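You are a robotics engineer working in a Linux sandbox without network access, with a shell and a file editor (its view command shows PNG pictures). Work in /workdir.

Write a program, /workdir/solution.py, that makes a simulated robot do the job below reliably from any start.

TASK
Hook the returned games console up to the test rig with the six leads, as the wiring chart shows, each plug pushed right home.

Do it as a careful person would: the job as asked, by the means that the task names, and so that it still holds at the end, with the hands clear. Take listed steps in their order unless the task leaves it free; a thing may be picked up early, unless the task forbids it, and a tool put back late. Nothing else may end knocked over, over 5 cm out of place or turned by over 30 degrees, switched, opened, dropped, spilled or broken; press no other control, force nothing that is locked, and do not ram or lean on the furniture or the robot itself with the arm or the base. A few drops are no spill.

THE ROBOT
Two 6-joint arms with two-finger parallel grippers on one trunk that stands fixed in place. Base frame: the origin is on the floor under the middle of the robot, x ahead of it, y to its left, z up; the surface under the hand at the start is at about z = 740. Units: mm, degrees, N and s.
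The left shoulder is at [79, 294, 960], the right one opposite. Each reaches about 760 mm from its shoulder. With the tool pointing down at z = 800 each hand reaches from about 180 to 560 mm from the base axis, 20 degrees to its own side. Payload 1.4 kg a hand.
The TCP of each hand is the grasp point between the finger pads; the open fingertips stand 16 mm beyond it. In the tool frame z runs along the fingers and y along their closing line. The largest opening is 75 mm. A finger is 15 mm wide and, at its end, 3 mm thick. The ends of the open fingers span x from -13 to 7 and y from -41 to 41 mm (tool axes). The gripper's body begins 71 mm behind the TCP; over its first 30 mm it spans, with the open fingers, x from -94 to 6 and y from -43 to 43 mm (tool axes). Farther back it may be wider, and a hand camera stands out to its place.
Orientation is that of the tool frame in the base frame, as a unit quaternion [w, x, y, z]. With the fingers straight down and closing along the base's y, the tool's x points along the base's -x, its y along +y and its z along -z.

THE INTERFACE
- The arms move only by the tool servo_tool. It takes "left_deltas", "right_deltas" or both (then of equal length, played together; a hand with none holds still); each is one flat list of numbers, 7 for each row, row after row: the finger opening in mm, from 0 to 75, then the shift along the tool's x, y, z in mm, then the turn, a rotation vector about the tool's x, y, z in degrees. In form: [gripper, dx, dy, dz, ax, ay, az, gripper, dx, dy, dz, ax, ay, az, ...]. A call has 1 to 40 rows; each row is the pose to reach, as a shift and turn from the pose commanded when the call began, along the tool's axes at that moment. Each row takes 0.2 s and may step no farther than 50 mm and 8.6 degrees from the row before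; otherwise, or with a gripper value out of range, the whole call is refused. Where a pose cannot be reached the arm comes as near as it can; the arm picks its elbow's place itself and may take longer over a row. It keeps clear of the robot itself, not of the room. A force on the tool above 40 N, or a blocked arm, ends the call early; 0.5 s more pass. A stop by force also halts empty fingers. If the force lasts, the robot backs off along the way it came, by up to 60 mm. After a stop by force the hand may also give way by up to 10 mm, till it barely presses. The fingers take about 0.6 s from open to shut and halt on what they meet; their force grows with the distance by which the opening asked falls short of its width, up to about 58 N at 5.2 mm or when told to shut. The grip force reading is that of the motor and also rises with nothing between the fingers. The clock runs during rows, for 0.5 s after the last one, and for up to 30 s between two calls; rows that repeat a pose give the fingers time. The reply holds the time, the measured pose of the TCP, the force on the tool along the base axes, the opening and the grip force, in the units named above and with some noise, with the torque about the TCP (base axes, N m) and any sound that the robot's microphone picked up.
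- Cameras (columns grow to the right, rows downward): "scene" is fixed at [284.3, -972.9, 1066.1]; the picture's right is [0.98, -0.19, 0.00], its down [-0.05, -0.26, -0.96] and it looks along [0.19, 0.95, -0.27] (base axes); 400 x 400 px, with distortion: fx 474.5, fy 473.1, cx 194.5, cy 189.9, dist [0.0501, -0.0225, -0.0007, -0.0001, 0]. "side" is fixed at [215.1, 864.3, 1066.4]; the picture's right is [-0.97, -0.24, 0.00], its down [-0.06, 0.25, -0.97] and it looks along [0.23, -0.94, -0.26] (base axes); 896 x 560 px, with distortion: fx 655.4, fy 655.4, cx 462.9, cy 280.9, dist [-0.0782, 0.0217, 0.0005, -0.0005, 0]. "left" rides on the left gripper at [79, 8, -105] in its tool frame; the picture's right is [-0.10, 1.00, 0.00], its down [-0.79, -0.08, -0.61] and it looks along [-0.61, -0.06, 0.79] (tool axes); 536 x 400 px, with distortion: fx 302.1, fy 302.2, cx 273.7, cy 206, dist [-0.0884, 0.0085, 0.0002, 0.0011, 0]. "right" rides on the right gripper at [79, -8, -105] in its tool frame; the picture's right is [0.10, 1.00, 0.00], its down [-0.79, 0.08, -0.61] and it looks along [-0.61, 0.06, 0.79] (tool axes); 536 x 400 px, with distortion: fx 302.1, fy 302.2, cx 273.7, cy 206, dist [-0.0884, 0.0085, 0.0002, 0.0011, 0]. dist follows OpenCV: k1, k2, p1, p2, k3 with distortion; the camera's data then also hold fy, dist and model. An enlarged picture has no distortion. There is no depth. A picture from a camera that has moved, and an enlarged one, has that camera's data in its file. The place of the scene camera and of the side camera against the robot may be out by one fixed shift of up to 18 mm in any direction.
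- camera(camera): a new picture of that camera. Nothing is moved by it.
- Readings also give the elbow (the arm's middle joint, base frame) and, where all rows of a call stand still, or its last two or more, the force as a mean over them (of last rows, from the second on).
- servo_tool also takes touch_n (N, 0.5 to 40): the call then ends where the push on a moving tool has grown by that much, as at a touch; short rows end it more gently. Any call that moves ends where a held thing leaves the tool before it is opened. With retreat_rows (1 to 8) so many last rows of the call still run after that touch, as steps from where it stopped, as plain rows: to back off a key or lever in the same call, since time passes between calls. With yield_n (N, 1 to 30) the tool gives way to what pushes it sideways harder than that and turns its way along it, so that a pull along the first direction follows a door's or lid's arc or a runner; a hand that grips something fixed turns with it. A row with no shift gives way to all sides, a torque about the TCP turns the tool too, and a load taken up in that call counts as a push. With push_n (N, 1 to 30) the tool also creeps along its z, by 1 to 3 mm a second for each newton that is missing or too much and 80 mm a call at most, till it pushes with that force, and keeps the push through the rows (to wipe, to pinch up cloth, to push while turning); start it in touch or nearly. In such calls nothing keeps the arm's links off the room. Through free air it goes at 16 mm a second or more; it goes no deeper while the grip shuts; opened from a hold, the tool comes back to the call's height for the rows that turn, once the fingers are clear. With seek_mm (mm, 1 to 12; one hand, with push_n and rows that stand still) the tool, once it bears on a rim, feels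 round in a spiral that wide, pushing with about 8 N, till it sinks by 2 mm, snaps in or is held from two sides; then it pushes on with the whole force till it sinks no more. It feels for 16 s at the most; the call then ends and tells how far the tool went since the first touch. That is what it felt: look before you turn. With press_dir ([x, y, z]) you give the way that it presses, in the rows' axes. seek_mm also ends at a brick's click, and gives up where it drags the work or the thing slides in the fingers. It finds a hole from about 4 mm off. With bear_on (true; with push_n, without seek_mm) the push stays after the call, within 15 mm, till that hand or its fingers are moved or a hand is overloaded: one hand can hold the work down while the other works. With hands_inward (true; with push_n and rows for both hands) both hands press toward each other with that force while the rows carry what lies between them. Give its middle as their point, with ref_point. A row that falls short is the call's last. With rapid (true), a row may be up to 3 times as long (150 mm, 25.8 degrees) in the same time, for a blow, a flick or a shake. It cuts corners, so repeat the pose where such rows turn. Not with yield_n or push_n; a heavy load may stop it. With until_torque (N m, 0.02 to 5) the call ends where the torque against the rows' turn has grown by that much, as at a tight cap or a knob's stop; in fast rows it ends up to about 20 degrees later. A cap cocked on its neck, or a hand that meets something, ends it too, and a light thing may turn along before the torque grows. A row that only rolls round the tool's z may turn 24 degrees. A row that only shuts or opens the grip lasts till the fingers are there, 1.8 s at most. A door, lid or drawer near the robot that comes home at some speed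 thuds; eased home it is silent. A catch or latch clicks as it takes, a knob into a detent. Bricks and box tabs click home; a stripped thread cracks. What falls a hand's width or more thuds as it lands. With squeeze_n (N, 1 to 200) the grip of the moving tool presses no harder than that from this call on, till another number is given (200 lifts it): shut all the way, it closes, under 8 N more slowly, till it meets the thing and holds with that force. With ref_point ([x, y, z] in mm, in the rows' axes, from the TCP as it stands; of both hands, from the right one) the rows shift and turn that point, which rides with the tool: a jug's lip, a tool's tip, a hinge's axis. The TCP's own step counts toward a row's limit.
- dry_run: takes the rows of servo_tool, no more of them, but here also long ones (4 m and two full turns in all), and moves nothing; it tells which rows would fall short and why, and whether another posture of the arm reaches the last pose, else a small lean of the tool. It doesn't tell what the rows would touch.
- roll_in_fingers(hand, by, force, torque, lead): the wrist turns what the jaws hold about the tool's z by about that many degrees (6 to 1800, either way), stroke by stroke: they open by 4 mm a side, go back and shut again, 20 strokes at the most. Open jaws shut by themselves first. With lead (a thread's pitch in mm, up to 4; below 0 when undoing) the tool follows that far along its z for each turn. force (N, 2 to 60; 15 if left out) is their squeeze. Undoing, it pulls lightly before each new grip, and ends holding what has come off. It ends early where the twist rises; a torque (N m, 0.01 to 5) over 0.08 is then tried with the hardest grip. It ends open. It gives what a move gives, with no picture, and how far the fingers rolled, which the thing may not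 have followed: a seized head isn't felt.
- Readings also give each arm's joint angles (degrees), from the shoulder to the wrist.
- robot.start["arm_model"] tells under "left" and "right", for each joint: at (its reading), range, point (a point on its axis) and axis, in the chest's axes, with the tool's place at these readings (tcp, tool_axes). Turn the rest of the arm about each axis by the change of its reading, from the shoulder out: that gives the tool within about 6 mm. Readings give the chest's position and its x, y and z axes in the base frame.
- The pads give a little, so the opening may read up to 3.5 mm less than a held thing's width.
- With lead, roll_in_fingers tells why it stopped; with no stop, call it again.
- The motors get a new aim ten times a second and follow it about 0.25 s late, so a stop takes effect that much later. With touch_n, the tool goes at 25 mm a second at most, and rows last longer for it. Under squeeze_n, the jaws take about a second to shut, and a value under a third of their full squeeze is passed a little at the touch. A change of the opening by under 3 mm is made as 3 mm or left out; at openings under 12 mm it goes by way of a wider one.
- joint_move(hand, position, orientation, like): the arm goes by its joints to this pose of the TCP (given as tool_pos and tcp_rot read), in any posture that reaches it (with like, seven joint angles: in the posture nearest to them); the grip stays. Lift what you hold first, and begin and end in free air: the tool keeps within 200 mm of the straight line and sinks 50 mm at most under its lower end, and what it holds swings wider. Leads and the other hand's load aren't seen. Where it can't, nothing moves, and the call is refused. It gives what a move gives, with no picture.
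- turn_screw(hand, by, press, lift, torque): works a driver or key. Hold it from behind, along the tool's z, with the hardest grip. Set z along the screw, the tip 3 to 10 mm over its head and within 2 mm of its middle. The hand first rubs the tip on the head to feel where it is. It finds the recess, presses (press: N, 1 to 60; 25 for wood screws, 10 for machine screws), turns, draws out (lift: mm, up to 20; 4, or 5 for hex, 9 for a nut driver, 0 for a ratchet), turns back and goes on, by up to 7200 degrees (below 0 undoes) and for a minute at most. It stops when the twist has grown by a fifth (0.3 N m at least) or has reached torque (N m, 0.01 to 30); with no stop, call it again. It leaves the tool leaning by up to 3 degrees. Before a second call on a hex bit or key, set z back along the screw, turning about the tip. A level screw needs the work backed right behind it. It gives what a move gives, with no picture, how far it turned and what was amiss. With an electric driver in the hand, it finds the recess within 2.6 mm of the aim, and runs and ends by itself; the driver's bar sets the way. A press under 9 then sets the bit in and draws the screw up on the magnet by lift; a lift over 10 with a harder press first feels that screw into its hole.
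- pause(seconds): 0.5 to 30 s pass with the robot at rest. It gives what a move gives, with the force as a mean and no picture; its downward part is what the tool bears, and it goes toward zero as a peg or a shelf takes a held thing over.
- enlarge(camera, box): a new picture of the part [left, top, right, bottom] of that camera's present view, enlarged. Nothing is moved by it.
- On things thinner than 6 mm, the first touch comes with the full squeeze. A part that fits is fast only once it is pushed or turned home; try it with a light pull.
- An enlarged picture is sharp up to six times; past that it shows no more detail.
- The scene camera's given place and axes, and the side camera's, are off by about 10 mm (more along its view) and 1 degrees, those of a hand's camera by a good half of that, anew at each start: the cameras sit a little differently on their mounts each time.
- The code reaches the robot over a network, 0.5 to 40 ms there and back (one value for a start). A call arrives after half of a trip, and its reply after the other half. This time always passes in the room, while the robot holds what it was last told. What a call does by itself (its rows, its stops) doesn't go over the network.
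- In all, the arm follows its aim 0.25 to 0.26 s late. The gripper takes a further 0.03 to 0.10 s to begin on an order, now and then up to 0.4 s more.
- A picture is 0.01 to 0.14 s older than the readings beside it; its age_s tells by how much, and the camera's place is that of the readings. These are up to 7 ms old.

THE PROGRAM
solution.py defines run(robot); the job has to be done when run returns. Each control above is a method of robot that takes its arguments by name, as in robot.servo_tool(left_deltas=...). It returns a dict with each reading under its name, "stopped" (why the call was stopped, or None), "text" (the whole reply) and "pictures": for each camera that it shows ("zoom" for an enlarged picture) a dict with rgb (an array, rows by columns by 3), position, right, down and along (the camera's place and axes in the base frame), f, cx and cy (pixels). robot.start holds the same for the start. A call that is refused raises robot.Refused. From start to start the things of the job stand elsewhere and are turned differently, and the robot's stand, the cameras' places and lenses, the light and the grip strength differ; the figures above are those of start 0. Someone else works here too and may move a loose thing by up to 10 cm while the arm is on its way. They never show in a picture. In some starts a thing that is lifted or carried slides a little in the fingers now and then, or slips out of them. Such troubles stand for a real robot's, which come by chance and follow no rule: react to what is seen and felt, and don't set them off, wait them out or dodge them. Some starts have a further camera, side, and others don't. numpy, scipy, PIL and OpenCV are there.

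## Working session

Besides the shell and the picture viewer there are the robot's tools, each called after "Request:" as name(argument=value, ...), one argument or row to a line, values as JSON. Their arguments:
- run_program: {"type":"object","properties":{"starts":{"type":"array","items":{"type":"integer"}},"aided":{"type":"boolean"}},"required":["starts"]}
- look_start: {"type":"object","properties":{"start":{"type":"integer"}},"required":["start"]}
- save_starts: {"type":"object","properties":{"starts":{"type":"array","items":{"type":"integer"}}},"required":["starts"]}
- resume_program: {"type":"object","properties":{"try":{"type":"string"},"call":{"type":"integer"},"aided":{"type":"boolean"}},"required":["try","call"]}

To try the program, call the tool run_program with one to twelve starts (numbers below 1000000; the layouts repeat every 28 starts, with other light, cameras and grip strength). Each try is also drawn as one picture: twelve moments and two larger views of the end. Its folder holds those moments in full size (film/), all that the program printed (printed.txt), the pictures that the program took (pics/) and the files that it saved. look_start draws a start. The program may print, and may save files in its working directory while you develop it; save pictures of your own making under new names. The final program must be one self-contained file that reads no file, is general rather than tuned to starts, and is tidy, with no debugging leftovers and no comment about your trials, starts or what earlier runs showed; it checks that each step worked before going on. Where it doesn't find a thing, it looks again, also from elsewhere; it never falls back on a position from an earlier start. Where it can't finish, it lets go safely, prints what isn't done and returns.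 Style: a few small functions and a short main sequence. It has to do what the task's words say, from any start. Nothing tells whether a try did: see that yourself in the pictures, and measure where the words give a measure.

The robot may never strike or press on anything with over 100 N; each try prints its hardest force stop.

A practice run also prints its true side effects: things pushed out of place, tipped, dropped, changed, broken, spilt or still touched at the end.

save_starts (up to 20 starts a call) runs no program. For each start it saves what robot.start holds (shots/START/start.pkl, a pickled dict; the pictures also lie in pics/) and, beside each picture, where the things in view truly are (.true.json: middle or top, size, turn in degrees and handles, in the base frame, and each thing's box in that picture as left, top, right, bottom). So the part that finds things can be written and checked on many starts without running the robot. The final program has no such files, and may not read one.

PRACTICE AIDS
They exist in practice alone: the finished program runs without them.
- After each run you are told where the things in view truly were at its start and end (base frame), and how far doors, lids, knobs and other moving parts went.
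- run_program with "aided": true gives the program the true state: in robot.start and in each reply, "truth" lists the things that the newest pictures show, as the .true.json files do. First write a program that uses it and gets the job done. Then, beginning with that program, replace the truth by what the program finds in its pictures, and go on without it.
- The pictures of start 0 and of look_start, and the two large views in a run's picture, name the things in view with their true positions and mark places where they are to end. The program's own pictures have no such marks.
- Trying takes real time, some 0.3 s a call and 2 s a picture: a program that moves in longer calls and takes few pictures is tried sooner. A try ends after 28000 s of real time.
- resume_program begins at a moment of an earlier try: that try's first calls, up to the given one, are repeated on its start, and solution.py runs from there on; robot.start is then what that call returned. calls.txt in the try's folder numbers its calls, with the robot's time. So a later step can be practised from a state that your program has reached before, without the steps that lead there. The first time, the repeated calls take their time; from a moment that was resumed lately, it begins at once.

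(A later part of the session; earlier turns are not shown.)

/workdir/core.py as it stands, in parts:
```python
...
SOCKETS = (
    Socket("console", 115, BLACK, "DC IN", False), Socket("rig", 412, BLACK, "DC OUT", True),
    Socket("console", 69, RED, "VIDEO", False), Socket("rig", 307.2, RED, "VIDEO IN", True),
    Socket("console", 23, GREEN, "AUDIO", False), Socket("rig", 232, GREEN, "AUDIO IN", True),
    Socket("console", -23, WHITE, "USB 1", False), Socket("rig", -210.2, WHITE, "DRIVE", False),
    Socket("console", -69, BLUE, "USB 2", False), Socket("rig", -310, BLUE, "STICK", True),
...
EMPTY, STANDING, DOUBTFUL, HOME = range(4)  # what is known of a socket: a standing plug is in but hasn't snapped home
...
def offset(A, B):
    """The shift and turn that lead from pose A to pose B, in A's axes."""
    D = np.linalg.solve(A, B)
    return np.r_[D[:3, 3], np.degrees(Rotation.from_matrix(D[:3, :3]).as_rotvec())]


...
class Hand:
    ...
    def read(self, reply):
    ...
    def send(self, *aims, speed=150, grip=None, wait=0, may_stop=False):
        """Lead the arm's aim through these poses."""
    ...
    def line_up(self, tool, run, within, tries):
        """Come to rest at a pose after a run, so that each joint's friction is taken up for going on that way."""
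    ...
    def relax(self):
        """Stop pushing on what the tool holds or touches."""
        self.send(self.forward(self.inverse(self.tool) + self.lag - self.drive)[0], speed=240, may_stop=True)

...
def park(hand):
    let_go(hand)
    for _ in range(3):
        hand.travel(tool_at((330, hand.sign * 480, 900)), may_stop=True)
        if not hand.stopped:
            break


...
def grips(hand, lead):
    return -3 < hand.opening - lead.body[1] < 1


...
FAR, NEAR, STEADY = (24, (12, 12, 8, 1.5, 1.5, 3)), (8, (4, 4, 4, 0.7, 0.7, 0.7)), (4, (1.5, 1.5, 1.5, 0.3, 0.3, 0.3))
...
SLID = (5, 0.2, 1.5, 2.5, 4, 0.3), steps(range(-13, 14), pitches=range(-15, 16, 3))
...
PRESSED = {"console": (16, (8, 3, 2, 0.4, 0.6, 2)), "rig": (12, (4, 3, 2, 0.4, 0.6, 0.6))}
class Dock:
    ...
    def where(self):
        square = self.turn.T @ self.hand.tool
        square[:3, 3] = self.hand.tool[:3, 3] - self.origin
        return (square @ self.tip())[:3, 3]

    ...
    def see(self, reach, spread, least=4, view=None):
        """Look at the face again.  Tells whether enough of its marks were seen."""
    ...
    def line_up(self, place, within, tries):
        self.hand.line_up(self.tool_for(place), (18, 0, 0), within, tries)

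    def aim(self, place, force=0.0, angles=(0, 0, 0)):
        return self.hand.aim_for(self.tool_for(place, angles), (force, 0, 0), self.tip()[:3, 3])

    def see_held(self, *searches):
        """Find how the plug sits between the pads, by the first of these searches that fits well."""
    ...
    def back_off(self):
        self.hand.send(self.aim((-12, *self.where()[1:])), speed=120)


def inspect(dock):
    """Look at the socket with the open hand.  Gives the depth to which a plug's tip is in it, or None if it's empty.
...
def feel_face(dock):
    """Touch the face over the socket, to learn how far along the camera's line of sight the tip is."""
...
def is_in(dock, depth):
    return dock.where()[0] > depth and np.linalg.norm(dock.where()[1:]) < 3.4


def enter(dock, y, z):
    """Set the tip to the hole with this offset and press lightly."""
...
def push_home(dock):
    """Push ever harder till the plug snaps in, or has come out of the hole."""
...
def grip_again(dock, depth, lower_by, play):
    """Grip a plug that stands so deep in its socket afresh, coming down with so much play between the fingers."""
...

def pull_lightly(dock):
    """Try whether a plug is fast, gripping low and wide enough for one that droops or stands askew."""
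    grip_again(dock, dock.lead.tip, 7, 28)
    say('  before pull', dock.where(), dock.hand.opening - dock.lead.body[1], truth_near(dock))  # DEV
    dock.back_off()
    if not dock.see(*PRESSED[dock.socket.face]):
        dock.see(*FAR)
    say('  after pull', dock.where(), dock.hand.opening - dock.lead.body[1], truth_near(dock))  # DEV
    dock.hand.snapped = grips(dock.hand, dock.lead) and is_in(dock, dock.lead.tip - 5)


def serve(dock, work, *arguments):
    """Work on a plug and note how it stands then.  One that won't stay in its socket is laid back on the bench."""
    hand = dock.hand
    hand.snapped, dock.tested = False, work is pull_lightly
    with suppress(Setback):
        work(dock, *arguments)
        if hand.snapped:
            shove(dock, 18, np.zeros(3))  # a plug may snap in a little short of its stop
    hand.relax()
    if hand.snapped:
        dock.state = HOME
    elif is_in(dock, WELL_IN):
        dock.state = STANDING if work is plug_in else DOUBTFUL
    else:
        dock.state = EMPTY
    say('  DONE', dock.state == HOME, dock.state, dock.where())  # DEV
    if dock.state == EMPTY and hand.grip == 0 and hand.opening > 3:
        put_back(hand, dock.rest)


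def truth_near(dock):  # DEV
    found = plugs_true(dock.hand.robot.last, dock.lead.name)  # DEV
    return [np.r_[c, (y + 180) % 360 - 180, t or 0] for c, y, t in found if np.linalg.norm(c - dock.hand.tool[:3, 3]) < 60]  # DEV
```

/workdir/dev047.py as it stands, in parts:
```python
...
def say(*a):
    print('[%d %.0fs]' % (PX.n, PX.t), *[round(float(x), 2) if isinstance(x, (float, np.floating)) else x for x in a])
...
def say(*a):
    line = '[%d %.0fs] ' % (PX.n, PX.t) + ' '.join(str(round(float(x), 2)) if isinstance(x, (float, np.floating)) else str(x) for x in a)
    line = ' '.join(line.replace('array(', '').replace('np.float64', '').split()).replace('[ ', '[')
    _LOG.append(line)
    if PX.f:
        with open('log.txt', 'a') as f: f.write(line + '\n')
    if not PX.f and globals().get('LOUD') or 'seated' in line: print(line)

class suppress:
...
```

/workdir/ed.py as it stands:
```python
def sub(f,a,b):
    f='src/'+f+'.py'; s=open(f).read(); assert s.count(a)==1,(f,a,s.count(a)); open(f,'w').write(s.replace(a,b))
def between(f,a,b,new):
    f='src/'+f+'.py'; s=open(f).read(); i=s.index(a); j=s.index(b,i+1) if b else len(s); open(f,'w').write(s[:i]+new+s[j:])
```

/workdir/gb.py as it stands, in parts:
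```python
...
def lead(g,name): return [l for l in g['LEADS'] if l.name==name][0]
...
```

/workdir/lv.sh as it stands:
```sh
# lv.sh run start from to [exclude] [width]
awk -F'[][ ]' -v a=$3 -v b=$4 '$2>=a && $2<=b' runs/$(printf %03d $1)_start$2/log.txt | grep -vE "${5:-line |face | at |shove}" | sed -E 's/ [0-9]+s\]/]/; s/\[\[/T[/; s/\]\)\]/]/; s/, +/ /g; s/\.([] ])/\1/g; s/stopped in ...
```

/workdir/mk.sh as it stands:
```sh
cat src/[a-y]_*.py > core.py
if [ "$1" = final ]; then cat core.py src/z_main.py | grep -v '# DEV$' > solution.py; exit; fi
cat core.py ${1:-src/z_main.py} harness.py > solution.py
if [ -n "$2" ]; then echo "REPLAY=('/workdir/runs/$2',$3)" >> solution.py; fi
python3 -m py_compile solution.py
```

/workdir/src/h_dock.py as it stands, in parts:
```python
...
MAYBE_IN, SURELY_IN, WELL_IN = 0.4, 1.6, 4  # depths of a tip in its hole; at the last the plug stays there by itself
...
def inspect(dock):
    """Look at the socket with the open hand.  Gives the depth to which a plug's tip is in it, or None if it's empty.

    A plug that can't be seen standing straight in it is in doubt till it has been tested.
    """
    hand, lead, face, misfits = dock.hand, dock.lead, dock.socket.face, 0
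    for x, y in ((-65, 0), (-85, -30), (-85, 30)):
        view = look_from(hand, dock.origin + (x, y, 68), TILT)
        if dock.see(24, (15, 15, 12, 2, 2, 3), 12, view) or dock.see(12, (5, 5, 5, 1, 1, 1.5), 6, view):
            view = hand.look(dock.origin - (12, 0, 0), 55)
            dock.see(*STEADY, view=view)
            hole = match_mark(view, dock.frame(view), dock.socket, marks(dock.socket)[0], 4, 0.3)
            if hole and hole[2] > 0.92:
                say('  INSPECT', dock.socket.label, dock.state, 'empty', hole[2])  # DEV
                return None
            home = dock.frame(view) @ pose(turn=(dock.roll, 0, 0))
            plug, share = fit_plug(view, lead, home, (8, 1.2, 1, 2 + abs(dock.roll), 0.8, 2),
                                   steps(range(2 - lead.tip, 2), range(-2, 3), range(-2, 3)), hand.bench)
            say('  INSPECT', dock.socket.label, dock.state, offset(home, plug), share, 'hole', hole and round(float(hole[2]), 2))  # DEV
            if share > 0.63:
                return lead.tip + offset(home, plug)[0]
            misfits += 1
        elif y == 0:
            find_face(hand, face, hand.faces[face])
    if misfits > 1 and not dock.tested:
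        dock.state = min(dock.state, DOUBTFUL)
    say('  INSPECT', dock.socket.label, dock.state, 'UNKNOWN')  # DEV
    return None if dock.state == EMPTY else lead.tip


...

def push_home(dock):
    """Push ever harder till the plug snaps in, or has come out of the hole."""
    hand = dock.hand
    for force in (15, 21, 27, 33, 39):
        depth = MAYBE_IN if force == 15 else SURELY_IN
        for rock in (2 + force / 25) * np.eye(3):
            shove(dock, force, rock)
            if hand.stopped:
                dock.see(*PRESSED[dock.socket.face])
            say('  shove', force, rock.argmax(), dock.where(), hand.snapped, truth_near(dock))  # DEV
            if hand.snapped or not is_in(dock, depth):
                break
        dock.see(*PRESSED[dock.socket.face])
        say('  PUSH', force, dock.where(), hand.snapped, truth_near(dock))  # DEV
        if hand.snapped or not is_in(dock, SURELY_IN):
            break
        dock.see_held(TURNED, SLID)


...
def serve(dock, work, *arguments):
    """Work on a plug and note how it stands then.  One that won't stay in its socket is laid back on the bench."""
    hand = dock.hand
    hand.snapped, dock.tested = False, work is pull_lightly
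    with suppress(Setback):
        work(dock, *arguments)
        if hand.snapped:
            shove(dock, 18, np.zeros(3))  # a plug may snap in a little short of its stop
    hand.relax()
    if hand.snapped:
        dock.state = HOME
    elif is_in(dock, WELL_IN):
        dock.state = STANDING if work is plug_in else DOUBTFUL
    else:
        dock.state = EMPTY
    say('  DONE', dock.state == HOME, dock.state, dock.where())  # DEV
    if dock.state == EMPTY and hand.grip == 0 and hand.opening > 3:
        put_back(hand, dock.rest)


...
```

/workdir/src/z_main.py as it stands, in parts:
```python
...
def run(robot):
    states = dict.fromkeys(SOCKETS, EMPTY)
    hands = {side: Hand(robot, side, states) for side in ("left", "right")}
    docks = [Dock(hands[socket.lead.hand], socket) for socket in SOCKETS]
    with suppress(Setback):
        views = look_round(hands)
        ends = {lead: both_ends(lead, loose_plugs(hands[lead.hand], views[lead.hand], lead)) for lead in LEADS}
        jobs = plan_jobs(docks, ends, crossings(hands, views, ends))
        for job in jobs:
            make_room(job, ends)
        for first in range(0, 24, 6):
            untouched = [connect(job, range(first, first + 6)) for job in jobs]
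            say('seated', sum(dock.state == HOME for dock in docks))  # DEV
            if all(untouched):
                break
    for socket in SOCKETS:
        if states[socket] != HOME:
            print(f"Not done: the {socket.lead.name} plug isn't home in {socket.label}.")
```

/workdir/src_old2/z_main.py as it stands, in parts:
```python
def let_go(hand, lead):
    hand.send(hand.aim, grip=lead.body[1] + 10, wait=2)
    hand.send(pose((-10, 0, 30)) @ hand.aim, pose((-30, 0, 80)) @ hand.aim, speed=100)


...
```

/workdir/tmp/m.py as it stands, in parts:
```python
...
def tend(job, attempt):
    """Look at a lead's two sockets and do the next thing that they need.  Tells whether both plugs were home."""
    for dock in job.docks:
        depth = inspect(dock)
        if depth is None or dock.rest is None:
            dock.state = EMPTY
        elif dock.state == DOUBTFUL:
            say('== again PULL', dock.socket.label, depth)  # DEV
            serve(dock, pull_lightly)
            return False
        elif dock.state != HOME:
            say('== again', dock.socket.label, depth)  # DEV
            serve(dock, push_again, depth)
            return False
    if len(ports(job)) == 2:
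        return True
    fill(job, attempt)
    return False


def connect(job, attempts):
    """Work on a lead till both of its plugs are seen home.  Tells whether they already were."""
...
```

View /workdir/tmp/a.png

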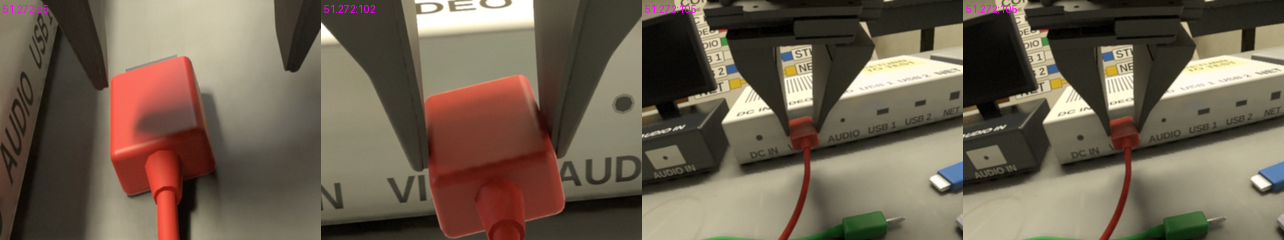

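```bash
cd /workdir; cat > tmp/e.py <<'E'
from ed import *
between('h_dock', 'def pull_lightly(dock):', 'def serve(', '''def make_sure(dock):
    """Try whether a plug is fast: it has to snap in at a push or else withstand a light pull.

    The grip is low and wide enough for one that droops or stands askew.
    """
    hand = dock.hand
    grip_again(dock, dock.lead.tip, 7, 28)
    if grips(hand, dock.lead):
        push_home(dock)
    if not hand.snapped:
        say('  before pull', dock.where(), hand.opening - dock.lead.body[1], truth_near(dock))  # DEV
        dock.back_off()
        if not dock.see(*PRESSED[dock.socket.face]):
            dock.see(*FAR)
        say('  after pull', dock.where(), hand.opening - dock.lead.body[1], truth_near(dock))  # DEV
        hand.snapped = grips(hand, dock.lead) and is_in(dock, dock.lead.tip - 5)


''')
sub('h_dock', 'work is pull_lightly', 'work is make_sure')
sub('z_main', 'serve(dock, pull_lightly)', 'serve(dock, make_sure)')
E
PYTHONPATH=. python3 tmp/e.py; python3 - <<'E'
s=open('src/z_main.py').read()
i=s.index('    for socket in SOCKETS:\n        if states')
s=s[:i]+'''        k = int(abs(robot.start['left_tool_pos'][0]) * 10)
        for dock, real in ((docks[(7, 3, 9)[k % 3]], True), (docks[(7, 3, 9)[(k + 1) % 3]], True), (docks[(6, 2, 8, 4)[k % 4]], False)):
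            say('== SABOTAGE', dock.socket.label, real)
            if real:
                with suppress(Setback):
                    sabotage(dock)
                let_go(dock.hand)
                park(dock.hand)
            states.update(dict.fromkeys(SOCKETS, HOME))
            if not real:
                dock.state = DOUBTFUL
            dock.tested = False
            connect([job for job in jobs if job.lead is dock.lead][0], range(6))
            say('seated after sabotage', dock.socket.label, sum(d.state == HOME for d in docks))
        for job in jobs:
            connect(job, range(6))


def sabotage(dock):
    hand = dock.hand
    inspect(dock)
    grip_again(dock, dock.lead.tip, 0, 16)
    for force in (6, 12, 18, 24):
        hand.send(dock.aim((dock.lead.tip - 2, 0, 0), -force), speed=60, wait=2, may_stop=True)
        say('  sab pull', force, dock.where())
        if dock.state != HOME:
            break
    else:
        hand.relax()
        return
    hand.travel = hand.travel
    dock.line_up((-35, 0, 28), 3, 4)
    dock.see(*FAR)
    dock.see_held(SLID)
    feel_face(dock)
    enter(dock, 0, 0)
    hand.send(dock.aim((5, 0, 0), 2), dock.aim((5, 0, 0), 2, (0, 0, 22)), speed=40, wait=2, may_stop=True)
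    say('  sab left at', dock.where())
'''
open('tmp/m.py','w').write(s)
E
sh mk.sh tmp/m.py
```

```text
(no output)
```

Request:
run_program(
  starts=[280,281,282,283,284,286],
)

```text
start 280: the program ran to its end; ended at 1677 s after 1273 calls; force stops 3, the hardest at 45 N; side effects: none; picture: runs/052_start280/film.png
truly, at the start (base frame, mm): black lead middle [297.0, 98.0, 742.0]; black plug middle [278.0, 306.0, 746.0], turned 5.0 degrees; black plug middle [315.0, -110.0, 746.0], turned -175.0 degrees; red lead middle [497.0, 212.0, 742.0]; red plug middle [499.0, 420.0, 746.0], turned -1.0 degrees; red plug middle [495.0, 5.0, 746.0], turned 179.0 degrees; green lead middle [389.0, 202.0, 743.0]; green plug middle [384.0, 370.0, 746.0], turned 2.0 degrees; green plug middle [393.0, 34.0, 746.0], turned -178.0 degrees; white lead middle [349.0, -189.0, 742.0]; white plug middle [354.0, -26.0, 745.0], turned 1.0 degrees; white plug middle [328.0, -351.0, 745.0], turned 169.0 degrees; blue lead middle [467.0, -307.0, 742.0]; blue plug middle [451.0, -99.0, 745.0], turned 4.0 degrees; blue plug middle [483.0, -515.0, 745.0], turned -176.0 degrees; yellow lead middle [384.0, -291.0, 742.0]
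truly, at the end (base frame, mm): black lead middle [439.0, 230.0, 759.0]; black plug middle [518.0, 367.0, 773.0], turned -89.0 degrees; black plug middle [520.0, 76.0, 774.0], turned -92.0 degrees; red lead middle [425.0, 147.0, 757.0]; red plug middle [517.0, 262.0, 774.0], turned -90.0 degrees; red plug middle [519.0, 30.0, 775.0], turned -90.0 degrees; green lead middle [448.0, 87.0, 763.0]; green plug middle [523.0, 187.0, 774.0], turned -90.0 degrees; green plug middle [524.0, -16.0, 774.0], turned -90.0 degrees; white lead middle [443.0, -158.0, 763.0]; white plug middle [520.0, -63.0, 774.0], turned -89.0 degrees; white plug middle [518.0, -255.0, 773.0], turned -90.0 degrees; blue lead middle [426.0, -229.0, 754.0]; blue plug middle [519.0, -109.0, 774.0], turned -89.0 degrees; blue plug middle [518.0, -355.0, 774.0], turned -90.0 degrees; yellow lead middle [440.0, -304.0, 759.0]
[919 1197s] seated 12
[961 1251s] seated 12
[1032 1354s] seated after sabotage DRIVE 12
[1173 1556s] seated after sabotage VIDEO IN 12
[1231 1624s] seated after sabotage VIDEO 12

start 281: the program ran to its end; ended at 1737 s after 1327 calls; force stops 2, the hardest at 40 N; side effects: none; picture: runs/052_start281/film.png
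truly, at the start (base frame, mm): black lead middle [390.0, 245.0, 742.0]; black plug middle [398.0, 453.0, 746.0], turned -3.0 degrees; black plug middle [380.0, 36.0, 746.0], turned -180.0 degrees; red lead middle [493.0, 202.0, 742.0]; red plug middle [500.0, 409.0, 746.0], turned -2.0 degrees; red plug middle [487.0, -6.0, 746.0], turned 178.0 degrees; green lead middle [392.0, 174.0, 744.0]; green plug middle [358.0, 338.0, 746.0], turned 10.0 degrees; green plug middle [429.0, 11.0, 746.0], turned -168.0 degrees; white lead middle [352.0, -210.0, 742.0]; white plug middle [345.0, -47.0, 745.0], turned 3.0 degrees; white plug middle [359.0, -374.0, 745.0], turned -177.0 degrees; blue lead middle [482.0, -342.0, 742.0]; blue plug middle [471.0, -134.0, 745.0], turned 3.0 degrees; blue plug middle [494.0, -550.0, 745.0], turned -177.0 degrees; yellow lead middle [395.0, -248.0, 742.0]
truly, at the end (base frame, mm): black lead middle [439.0, 227.0, 760.0]; black plug middle [518.0, 367.0, 774.0], turned -89.0 degrees; black plug middle [520.0, 73.0, 774.0], turned -91.0 degrees; red lead middle [425.0, 138.0, 755.0]; red plug middle [517.0, 262.0, 774.0], turned -90.0 degrees; red plug middle [519.0, 26.0, 773.0], turned -90.0 degrees; green lead middle [449.0, 84.0, 763.0]; green plug middle [523.0, 187.0, 774.0], turned -90.0 degrees; green plug middle [524.0, -20.0, 774.0], turned -90.0 degrees; white lead middle [445.0, -160.0, 760.0]; white plug middle [520.0, -66.0, 774.0], turned -89.0 degrees; white plug middle [518.0, -256.0, 774.0], turned -89.0 degrees; blue lead middle [426.0, -233.0, 754.0]; blue plug middle [520.0, -112.0, 775.0], turned -90.0 degrees; blue plug middle [518.0, -355.0, 773.0], turned -90.0 degrees; yellow lead middle [439.0, -307.0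, 761.0]
[903 1153s] seated 12
[945 1205s] seated 12
[1064 1380s] seated after sabotage DRIVE 12
[1224 1609s] seated after sabotage VIDEO IN 12
[1285 1684s] seated after sabotage USB 2 12

start 282: the program ran to its end; ended at 1699 s after 1278 calls; force stops 3, the hardest at 44 N; side effects: none; picture: runs/052_start282/film.png
truly, at the start (base frame, mm): black lead middle [381.0, 168.0, 742.0]; black plug middle [348.0, 375.0, 746.0], turned 9.0 degrees; black plug middle [413.0, -38.0, 746.0], turned -171.0 degrees; red lead middle [488.0, 165.0, 742.0]; red plug middle [495.0, 373.0, 746.0], turned -2.0 degrees; red plug middle [480.0, -42.0, 746.0], turned 178.0 degrees; green lead middle [336.0, 98.0, 743.0]; green plug middle [323.0, 265.0, 746.0], turned 6.0 degrees; green plug middle [334.0, -70.0, 746.0], turned 176.0 degrees; white lead middle [445.0, -338.0, 742.0]; white plug middle [445.0, -174.0, 745.0], turned 0.0 degrees; white plug middle [445.0, -501.0, 745.0], turned -180.0 degrees; blue lead middle [495.0, -358.0, 742.0]; blue plug middle [486.0, -150.0, 745.0], turned 3.0 degrees; blue plug middle [505.0, -567.0, 745.0], turned -177.0 degrees; yellow lead middle [354.0, -326.0, 742.0]
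truly, at the end (base frame, mm): black lead middle [442.0, 170.0, 760.0]; black plug middle [518.0, 317.0, 774.0], turned -88.0 degrees; black plug middle [519.0, 15.0, 773.0], turned -92.0 degrees; red lead middle [426.0, 86.0, 754.0]; red plug middle [517.0, 212.0, 774.0], turned -90.0 degrees; red plug middle [518.0, -32.0, 773.0], turned -90.0 degrees; green lead middle [451.0, 31.0, 766.0]; green plug middle [523.0, 137.0, 774.0], turned -89.0 degrees; green plug middle [524.0, -78.0, 774.0], turned -90.0 degrees; white lead middle [441.0, -217.0, 761.0]; white plug middle [519.0, -124.0, 774.0], turned -88.0 degrees; white plug middle [518.0, -305.0, 774.0], turned -90.0 degrees; blue lead middle [424.0, -288.0, 754.0]; blue plug middle [520.0, -170.0, 774.0], turned -90.0 degrees; blue plug middle [518.0, -405.0, 773.0], turned -91.0 degrees; yellow lead middle [437.0, -363.0, 761.0]
[912 1184s] seated 12
[954 1239s] seated 12
[1095 1440s] seated after sabotage VIDEO IN 12
[1178 1579s] seated after sabotage STICK 12
[1236 1644s] seated after sabotage USB 2 12

start 283: the program ran to its end; ended at 1690 s after 1275 calls; force stops 4, the hardest at 45 N; side effects: none; picture: runs/052_start283/film.png
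truly, at the start (base frame, mm): black lead middle [360.0, 193.0, 742.0]; black plug middle [358.0, 402.0, 746.0], turned 1.0 degrees; black plug middle [362.0, -16.0, 746.0], turned -179.0 degrees; red lead middle [469.0, 283.0, 742.0]; red plug middle [460.0, 490.0, 746.0], turned 2.0 degrees; red plug middle [478.0, 76.0, 746.0], turned -178.0 degrees; green lead middle [441.0, 241.0, 743.0]; green plug middle [454.0, 409.0, 746.0], turned -4.0 degrees; green plug middle [427.0, 74.0, 746.0], turned 176.0 degrees; white lead middle [445.0, -238.0, 742.0]; white plug middle [445.0, -74.0, 745.0], turned 0.0 degrees; white plug middle [445.0, -401.0, 745.0], turned -180.0 degrees; blue lead middle [485.0, -212.0, 742.0]; blue plug middle [479.0, -3.0, 745.0], turned 2.0 degrees; blue plug middle [492.0, -420.0, 745.0], turned -178.0 degrees; yellow lead middle [322.0, -178.0, 742.0]
truly, at the end (base frame, mm): black lead middle [440.0, 271.0, 763.0]; black plug middle [519.0, 417.0, 774.0], turned -89.0 degrees; black plug middle [519.0, 122.0, 774.0], turned -91.0 degrees; red lead middle [423.0, 196.0, 754.0]; red plug middle [517.0, 312.0, 774.0], turned -90.0 degrees; red plug middle [518.0, 76.0, 774.0], turned -90.0 degrees; green lead middle [449.0, 135.0, 762.0]; green plug middle [523.0, 237.0, 774.0], turned -90.0 degrees; green plug middle [524.0, 30.0, 774.0], turned -90.0 degrees; white lead middle [442.0, -111.0, 753.0]; white plug middle [519.0, -17.0, 774.0], turned -88.0 degrees; white plug middle [511.0, -206.0, 768.0], turned -86.0 degrees; blue lead middle [427.0, -177.0, 753.0]; blue plug middle [520.0, -62.0, 775.0], turned -89.0 degrees; blue plug middle [519.0, -305.0, 774.0], turned -91.0 degrees; yellow lead middle [440.0, -262.0,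 758.0]
[945 1236s] seated 12
[987 1290s] seated 12
[1128 1488s] seated after sabotage STICK 12
[1177 1574s] seated after sabotage DRIVE 12
[1233 1637s] seated after sabotage USB 2 12

start 284: the program ran to its end; ended at 3476 s after 1820 calls; force stops 2, the hardest at 40 N; side effects: none; picture: runs/052_start284/film.png
truly, at the start (base frame, mm): black lead middle [349.0, 18.0, 742.0]; black plug middle [386.0, 223.0, 746.0], turned -10.0 degrees; black plug middle [312.0, -188.0, 746.0], turned 170.0 degrees; red lead middle [485.0, 141.0, 742.0]; red plug middle [491.0, 348.0, 746.0], turned -2.0 degrees; red plug middle [478.0, -67.0, 746.0], turned 178.0 degrees; green lead middle [406.0, 120.0, 743.0]; green plug middle [425.0, 287.0, 746.0], turned -7.0 degrees; green plug middle [386.0, -47.0, 746.0], turned 173.0 degrees; white lead middle [378.0, -389.0, 742.0]; white plug middle [378.0, -225.0, 745.0], turned 0.0 degrees; white plug middle [378.0, -552.0, 745.0], turned -180.0 degrees; blue lead middle [483.0, -430.0, 742.0]; blue plug middle [473.0, -221.0, 745.0], turned 3.0 degrees; blue plug middle [493.0, -638.0, 745.0], turned -177.0 degrees; yellow lead middle [323.0, -297.0, 744.0]
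truly, at the end (base frame, mm): black lead middle [383.0, 158.0, 755.0]; black plug middle [519.0, 267.0, 774.0], turned -90.0 degrees; black plug middle [417.0, 14.0, 773.0], turned -97.0 degrees; red lead middle [379.0, 62.0, 755.0]; red plug middle [517.0, 162.0, 774.0], turned -89.0 degrees; red plug middle [409.0, -33.0, 773.0], turned -95.0 degrees; green lead middle [396.0, 31.0, 757.0]; green plug middle [523.0, 87.0, 774.0], turned -90.0 degrees; green plug middle [409.0, -78.0, 774.0], turned -98.0 degrees; white lead middle [408.0, -245.0, 772.0]; white plug middle [399.0, -125.0, 774.0], turned -92.0 degrees; white plug middle [518.0, -353.0, 774.0], turned -94.0 degrees; blue lead middle [391.0, -318.0, 755.0]; blue plug middle [394.0, -169.0, 773.0], turned -95.0 degrees; blue plug middle [518.0, -454.0, 774.0], turned -93.0 degrees; yellow lead middle [423.0, -385.0, 771.0]
[926 1204s] seated 12
[971 1262s] seated 12
[1044 1374s] seated after sabotage STICK 12
[1126 1502s] seated after sabotage DRIVE 12
[1405 2148s] seated after sabotage VIDEO 12

start 286: the program ran to its end; ended at 1562 s after 1170 calls; force stops 4, the hardest at 45 N; side effects: none; picture: runs/052_start286/film.png
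truly, at the start (base frame, mm): black lead middle [326.0, 152.0, 742.0]; black plug middle [280.0, 354.0, 746.0], turned 11.0 degrees; black plug middle [374.0, -49.0, 746.0], turned -174.0 degrees; red lead middle [487.0, 211.0, 742.0]; red plug middle [495.0, 418.0, 746.0], turned -2.0 degrees; red plug middle [478.0, 3.0, 746.0], turned 178.0 degrees; green lead middle [316.0, 61.0, 744.0]; green plug middle [378.0, 217.0, 746.0], turned -21.0 degrees; green plug middle [250.0, -93.0, 746.0], turned 157.0 degrees; white lead middle [445.0, -288.0, 742.0]; white plug middle [445.0, -124.0, 745.0], turned 0.0 degrees; white plug middle [445.0, -451.0, 745.0], turned -180.0 degrees; blue lead middle [491.0, -309.0, 742.0]; blue plug middle [488.0, -100.0, 745.0], turned 1.0 degrees; blue plug middle [495.0, -517.0, 745.0], turned -179.0 degrees; yellow lead middle [352.0, -300.0, 742.0]
truly, at the end (base frame, mm): black lead middle [438.0, 222.0, 759.0]; black plug middle [518.0, 366.0, 774.0], turned -87.0 degrees; black plug middle [520.0, 73.0, 774.0], turned -92.0 degrees; red lead middle [418.0, 136.0, 750.0]; red plug middle [511.0, 259.0, 768.0], turned -80.0 degrees; red plug middle [519.0, 27.0, 775.0], turned -91.0 degrees; green lead middle [449.0, 84.0, 763.0]; green plug middle [523.0, 187.0, 774.0], turned -90.0 degrees; green plug middle [524.0, -20.0, 774.0], turned -90.0 degrees; white lead middle [443.0, -161.0, 760.0]; white plug middle [520.0, -66.0, 774.0], turned -88.0 degrees; white plug middle [518.0, -255.0, 773.0], turned -90.0 degrees; blue lead middle [426.0, -234.0, 754.0]; blue plug middle [520.0, -112.0, 773.0], turned -89.0 degrees; blue plug middle [519.0, -355.0, 774.0], turned -90.0 degrees; yellow lead middle [438.0, -305.0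, 761.0]
[904 1195s] seated 12
[946 1251s] seated 12
[1013 1351s] seated after sabotage DRIVE 12
[1066 1438s] seated after sabotage VIDEO IN 12
[1122 1502s] seated after sabotage VIDEO 12
```

```bash
cd /workdir; for s in 283 284 286; do echo "--- $s"; n=$(grep -m1 SABOT runs/052_start$s/log.txt | sed 's/^\[\([0-9]*\).*/\1/'); awk -F'[][ ]' -v a=$n '$2>=a' runs/052_start$s/log.txt | grep -E "INSPECT (DRIVE|VIDEO|VIDEO IN) [0-9]|==|DONE|FAILED| pull \[|HEARD|CROWDED|sab left|PUSH" | sed -E 's/ [0-9]+s\]/]/; s/\[\]//; s/stopped in //; s/; the commanded.*//' | cut -c1-80 | head -$([ $s = 284 ] && echo 75 || echo 34); done
```

```text
--- 283
[987] == SABOTAGE STICK True
[1001] HEARD servo_tool pop
[1023] sab left at [-0.1 -0.8 -0.4]
[1039] == again PULL STICK 9
[1052] PUSH 15 [12.3 0.4 -0.2] False 
[1055] PUSH 21 [13.1 0.1 -5.5] False 
[1055] before pull [13.1 0.1 -5.5] -1.1 
[1057] after pull [12.9 0. -4.2] -1.1 
[1058] DONE False 0 [13.4 -0.6 -4.6]
[1090] == blue STICK [468.3 -367.6] -48.45
[1116] HEARD servo_tool snap
[1117] PUSH 15 [9. 0.7 1.1] True 
[1119] DONE True 3 [7.4 1.9 0.8]
[1128] == SABOTAGE DRIVE True
[1131] INSPECT DRIVE 3 [-2.8 0.6 -0.2 -0.9 1. -0.5] 0.84 hole None
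[1145] HEARD servo_tool pop
[1166] sab left at [-0.4 1.5 -0.5]
[1176] INSPECT DRIVE 3 [-7.6 -0. -1.4 -0.5 1.1 4. ] 0.81 hole None
[1177] == SABOTAGE USB 2 False
[1180] == again PULL USB 2 7.27
[1189] PUSH 15 [10.5 0.5 -0.7] False 
[1194] PUSH 21 [10. 0.6 -0.3] False 
[1202] PUSH 27 [9.7 0.3 0.1] False 
[1210] PUSH 33 [10.4 0.2 0.7] False 
[1218] PUSH 39 [11.2 0.4 1.6] False 
[1219] before pull [11.2 0.4 1.1] -0.7 
[1221] after pull [9.9 0.5 0.4] -0.7 
[1223] DONE True 3 [12.9 -1.6 0.9]
[1239] INSPECT DRIVE 3 [-10.8 0.1 -0.8 1. -0.4 3. ] 0.86 hole None
[1257] INSPECT VIDEO 3 [-3. 0.3 2.1 -0.4 -0.2 0. ] 0.98 hole None
[1260] INSPECT VIDEO IN 3 [-1.7 0.1 0.8 -0.2 1.1 -0.3] 1.0 hole None
--- 284
[971] == SABOTAGE STICK True
[989] HEARD servo_tool pop
[1009] sab left at [0.1 -0.6 -1.5]
[1024] == again PULL STICK 9
[1032] HEARD servo_tool snap
[1033] PUSH 15 [15. -0.8 -0.2] True 
[1035] DONE True 3 [13.5 -1.6 -1. ]
[1044] == SABOTAGE DRIVE True
[1047] INSPECT DRIVE 3 [-3.2 0.6 -0.3 0.2 0.5 0.9] 0.76 hole None
[1059] HEARD servo_tool pop
[1090] sab left at [-1.1 -1. -0.4]
[1099] INSPECT DRIVE 3 [-4.3 -2.7 0.5 1.1 -0.6 -0.6] 0.41 hole None
[1102] INSPECT DRIVE 3 [-3.2 -2.9 -0.4 0.3 -0.6 -1.9] 0.42 hole None
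[1105] INSPECT DRIVE 3 [-4.3 -2.8 0.4 -0. -0.4 -0.2] 0.51 hole None
[1105] INSPECT DRIVE 2 UNKNOWN
[1105] == again PULL DRIVE 9
[1114] HEARD servo_tool snap
[1115] PUSH 15 [14.1 -0.6 -0.5] True 
[1117] DONE True 3 [12.8 -1.4 -1.1]
[1125] INSPECT DRIVE 3 [-2.3 2.2 -0. -1.1 0.9 -0.2] 0.82 hole None
[1126] == SABOTAGE VIDEO False
[1129] INSPECT VIDEO 2 [-6.1 2.2 -0.1 -0.2 0.1 0.2] 0.94 hole None
[1129] == again PULL VIDEO 2.94
[1138] PUSH 15 [10.1 -0.5 -0. ] False 
[1143] PUSH 21 [8.7 -0.5 -0.3] False 
[1150] PUSH 27 [8.9 -0.2 0.2] False 
[1158] PUSH 33 [9.8 0.6 0.5] False 
[1161] FAILED serve the arm would be overstretched
[1162] DONE False 0 [7.5 0.6 -3.4]
[1163] HEARD servo_tool pop
[1183] INSPECT VIDEO 0 UNKNOWN
[1186] INSPECT VIDEO IN 3 [-2.2 0.2 1.2 -0.2 0.6 -0.4] 0.96 hole None
[1209] == red VIDEO [477.2 -80.6] -33.79
[1226] FAILED serve the socket isn't to be seen
[1227] DONE False 0 [-36. 2.5 26.4]
[1247] INSPECT VIDEO 0 UNKNOWN
[1250] INSPECT VIDEO IN 3 [-2.3 0.2 1.2 -0.1 0.7 -0.4] 0.95 hole None
[1273] == red VIDEO [479.6 -76.7] -1.15
[1390] PUSH 15 [5.4 0.3 -0.3] False 
[1393] HEARD servo_tool snap
[1394] PUSH 21 [9.2 0.1 -0. ] True 
[1396] DONE True 3 [7.3 -1.6 -0.6]
[1401] INSPECT VIDEO 3 [-0.7 -0. 0.6 -0.3 0.7 -0.2] 1.0 hole None
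[1404] INSPECT VIDEO IN 3 [-2.1 0.2 1.2 -0. 0.7 -0.8] 0.97 hole None
[1425] == again PULL AUDIO 14
[1431] before pull [14.6 0.2 0.4] -12.0 
[1434] after pull [-10.4 4.6 -12.5] -12.0 
[1435] DONE False 0 [-11.1 6.2 -13.8]
[1470] FAILED find_plug no plug is seen there
[1473] FAILED find_plug no plug is seen there
[1473] FAILED find_plug the plug is out of reach
[1476] FAILED find_plug no plug is seen there
[1476] FAILED connect no loose plug is within reach
[1520] FAILED find_plug no plug is seen there
[1520] FAILED find_plug the plug is out of reach
[1523] FAILED find_plug no plug is seen there
[1526] FAILED find_plug no plug is seen there
[1526] == DRAW green [436.5 -80.4]
[1533] FAILED connect no loose plug is within reach
[1579] == green AUDIO [438.8 -81.5] -11.94
[1593] FAILED serve the hand is held back
[1594] DONE False 0 [-50.6 -7.2 5. ]
[1644] == green AUDIO [429.4 -83.3] -8.8
[1657] FAILED serve the hand is held back
[1658] DONE False 0 [-55.3 -7.6 -1.2]
[1705] == green AUDIO [438.6 -93.9] -16.71
[1708] FAILED connect the hand is held back
[1728] INSPECT VIDEO 3 UNKNOWN
[1731] INSPECT VIDEO IN 3 [-2.2 0.2 1.2 -0.1 0.7 0.1] 0.97 hole None
[1753] INSPECT DRIVE 3 [-3.5 0.9 0.3 -2.2 0.3 -3.5] 0.76 hole None
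--- 286
[946] == SABOTAGE DRIVE True
[949] INSPECT DRIVE 3 [-3.4 2.9 -0.1 -0.6 0.4 0.6] 0.83 hole None
[958] HEARD servo_tool pop
[978] sab left at [-0.7 0.6 -1.3]
[988] INSPECT DRIVE 3 [-4.9 -2.6 -0.3 -1.4 -0.1 0.2] 0.34 hole None
[991] INSPECT DRIVE 3 [-4.9 -2.9 -0.3 -1. -0.2 -0.1] 0.23 hole None
[994] INSPECT DRIVE 3 [-4.5 -2.4 -0.4 -1.5 0.1 -1. ] 0.35 hole None
[994] INSPECT DRIVE 2 UNKNOWN
[994] == again PULL DRIVE 9
[1001] HEARD servo_tool snap
[1002] PUSH 15 [12.1 0.7 -1.3] True 
[1004] DONE True 3 [11.1 0.9 -2.3]
[1012] INSPECT DRIVE 3 [-2.9 -0. -0.7 -1.9 1.4 -0.4] 0.83 hole None
[1013] == SABOTAGE VIDEO IN True
[1016] INSPECT VIDEO IN 3 [-1.6 0.4 0.8 0.5 0.2 -0. ] 0.94 hole None
[1030] HEARD servo_tool pop
[1050] sab left at [1. -0.6 -1.4]
[1056] INSPECT VIDEO 3 [-2.5 -0. -0.2 1.3 1.5 0.7] 0.83 hole None
[1059] INSPECT VIDEO IN 3 [-8.8 -0.8 -0.9 -1. 0.6 3.5] 0.54 hole None
[1062] INSPECT VIDEO IN 3 [-9.8 -1.2 -0.7 -1.9 0.3 5.1] 0.62 hole None
[1065] INSPECT VIDEO IN 3 [-8.9 -0.6 -1.2 -1.9 0.3 4.5] 0.76 hole None
[1066] == SABOTAGE VIDEO False
[1069] INSPECT VIDEO 2 [-2.1 -0.1 -0.5 1.7 1.6 0.6] 0.84 hole None
[1069] == again PULL VIDEO 6.89
[1078] PUSH 15 [10.4 -0.1 -0.5] False 
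[1083] PUSH 21 [10.8 0.2 -2.2] False 
[1091] PUSH 27 [10.7 1.1 -1.3] False 
[1099] PUSH 33 [9.7 1.4 0. ] False 
[1107] PUSH 39 [9.5 1.2 0.5] False 
[1108] before pull [9.4 1.1 0.7] -0.8 
[1110] after pull [8.7 0.3 -0. ] -0.8 
[1112] DONE True 3 [10.4 2.9 -1.4]
[1118] INSPECT VIDEO 3 [-2.1 0.3 1.5 0.9 0.1 0.2] 0.94 hole None
[1121] INSPECT VIDEO IN 3 [-3.8 -0.4 -0.9 -1.9 -0. 4.9] 0.65 hole None
```

```bash
cd /workdir; cat > tmp/e.py <<'E'
from ed import *
sub('h_dock', '''def push_home(dock):
    """Push ever harder till the plug snaps in, or has come out of the hole."""
    hand = dock.hand
    for force in (15, 21, 27, 33, 39):
''', '''def push_home(dock, hardest=39):
    """Push ever harder till the plug snaps in, or has come out of the hole."""
    hand = dock.hand
    for force in range(15, hardest + 1, 6):
''')
sub('h_dock', '''    if grips(hand, dock.lead):
        push_home(dock)
''', '''    if grips(hand, dock.lead):
        push_home(dock, 27)
''')
sub('h_dock', '''    elif is_in(dock, WELL_IN):
        dock.state = STANDING if work is plug_in else DOUBTFUL
    else:
        dock.state = EMPTY
''', '''    elif work is plug_in:
        dock.state = STANDING if is_in(dock, WELL_IN) else EMPTY
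    else:
        dock.state = DOUBTFUL if dock.where()[0] > WELL_IN else EMPTY
''')
sub('h_dock', '''            if share > 0.63:
                return lead.tip + offset(home, plug)[0]
''', '''            out = -offset(home, plug)[0]
            if share > 0.63 and (out < 6.5 or dock.state != HOME):
                return lead.tip - out
''')
sub('h_dock', "A plug that can't be seen standing straight in it is in doubt", "A plug that can't be seen standing straight and deep in it is in doubt")
E
PYTHONPATH=. python3 tmp/e.py; python3 - <<'E'
old=open('tmp/m.py').read()
s=open('src/z_main.py').read()
i=s.index('    for socket in SOCKETS:\n        if states')
tail=old[old.index("        k = int(abs"):]
tail=tail.replace("((docks[(7, 3, 9)[k % 3]], True), (docks[(7, 3, 9)[(k + 1) % 3]], True), (docks[(6, 2, 8, 4)[k % 4]], False))","((docks[(7, 3)[k % 2]], True), (docks[2], False), (docks[(6, 4)[k % 2]], False))")
open('tmp/m.py','w').write(s[:i]+tail)
E
grep -n "for dock, real" tmp/m.py | cut -c1-140; sh mk.sh tmp/m.py; sed -n '/^def inspect/,/^def approach/p;/^def make_sure/,/^def truth_near/p' src/h_dock.py | grep -v DEV
```

```text
245:        for dock, real in ((docks[(7, 3)[k % 2]], True), (docks[2], False), (docks[(6, 4)[k % 2]], False)):
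def inspect(dock):
    """Look at the socket with the open hand.  Gives the depth to which a plug's tip is in it, or None if it's empty.

    A plug that can't be seen standing straight and deep in it is in doubt till it has been tested.
    """
    hand, lead, face, misfits = dock.hand, dock.lead, dock.socket.face, 0
    for x, y in ((-65, 0), (-85, -30), (-85, 30)):
        view = look_from(hand, dock.origin + (x, y, 68), TILT)
        if dock.see(24, (15, 15, 12, 2, 2, 3), 12, view) or dock.see(12, (5, 5, 5, 1, 1, 1.5), 6, view):
            view = hand.look(dock.origin - (12, 0, 0), 55)
            dock.see(*STEADY, view=view)
            hole = match_mark(view, dock.frame(view), dock.socket, marks(dock.socket)[0], 4, 0.3)
            if hole and hole[2] > 0.92:
                return None
            home = dock.frame(view) @ pose(turn=(dock.roll, 0, 0))
            plug, share = fit_plug(view, lead, home, (8, 1.2, 1, 2 + abs(dock.roll), 0.8, 2),
                                   steps(range(2 - lead.tip, 2), range(-2, 3), range(-2, 3)), hand.bench)
            out = -offset(home, plug)[0]
            if share > 0.63 and (out < 6.5 or dock.state != HOME):
                return lead.tip - out
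            misfits += 1
        elif y == 0:
            find_face(hand, face, hand.faces[face])
    if misfits > 1 and not dock.tested:
        dock.state = min(dock.state, DOUBTFUL)
    return None if dock.state == EMPTY else lead.tip


def approach(dock):
def make_sure(dock):
    """Try whether a plug is fast: it has to snap in at a push or else withstand a light pull.

    The grip is low and wide enough for one that droops or stands askew.
    """
    hand = dock.hand
    grip_again(dock, dock.lead.tip, 7, 28)
    if grips(hand, dock.lead):
        push_home(dock, 27)
    if not hand.snapped:
        dock.back_off()
        if not dock.see(*PRESSED[dock.socket.face]):
            dock.see(*FAR)
        hand.snapped = grips(hand, dock.lead) and is_in(dock, dock.lead.tip - 5)


def serve(dock, work, *arguments):
    """Work on a plug and note how it stands then.  One that won't stay in its socket is laid back on the bench."""
    hand = dock.hand
    hand.snapped, dock.tested = False, work is make_sure
    with suppress(Setback):
        work(dock, *arguments)
        if hand.snapped:
            shove(dock, 18, np.zeros(3))  # a plug may snap in a little short of its stop
    hand.relax()
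    if hand.snapped:
        dock.state = HOME
    elif work is plug_in:
        dock.state = STANDING if is_in(dock, WELL_IN) else EMPTY
    else:
        dock.state = DOUBTFUL if dock.where()[0] > WELL_IN else EMPTY
    if dock.state == EMPTY and hand.grip == 0 and hand.opening > 3:
        put_back(hand, dock.rest)
```

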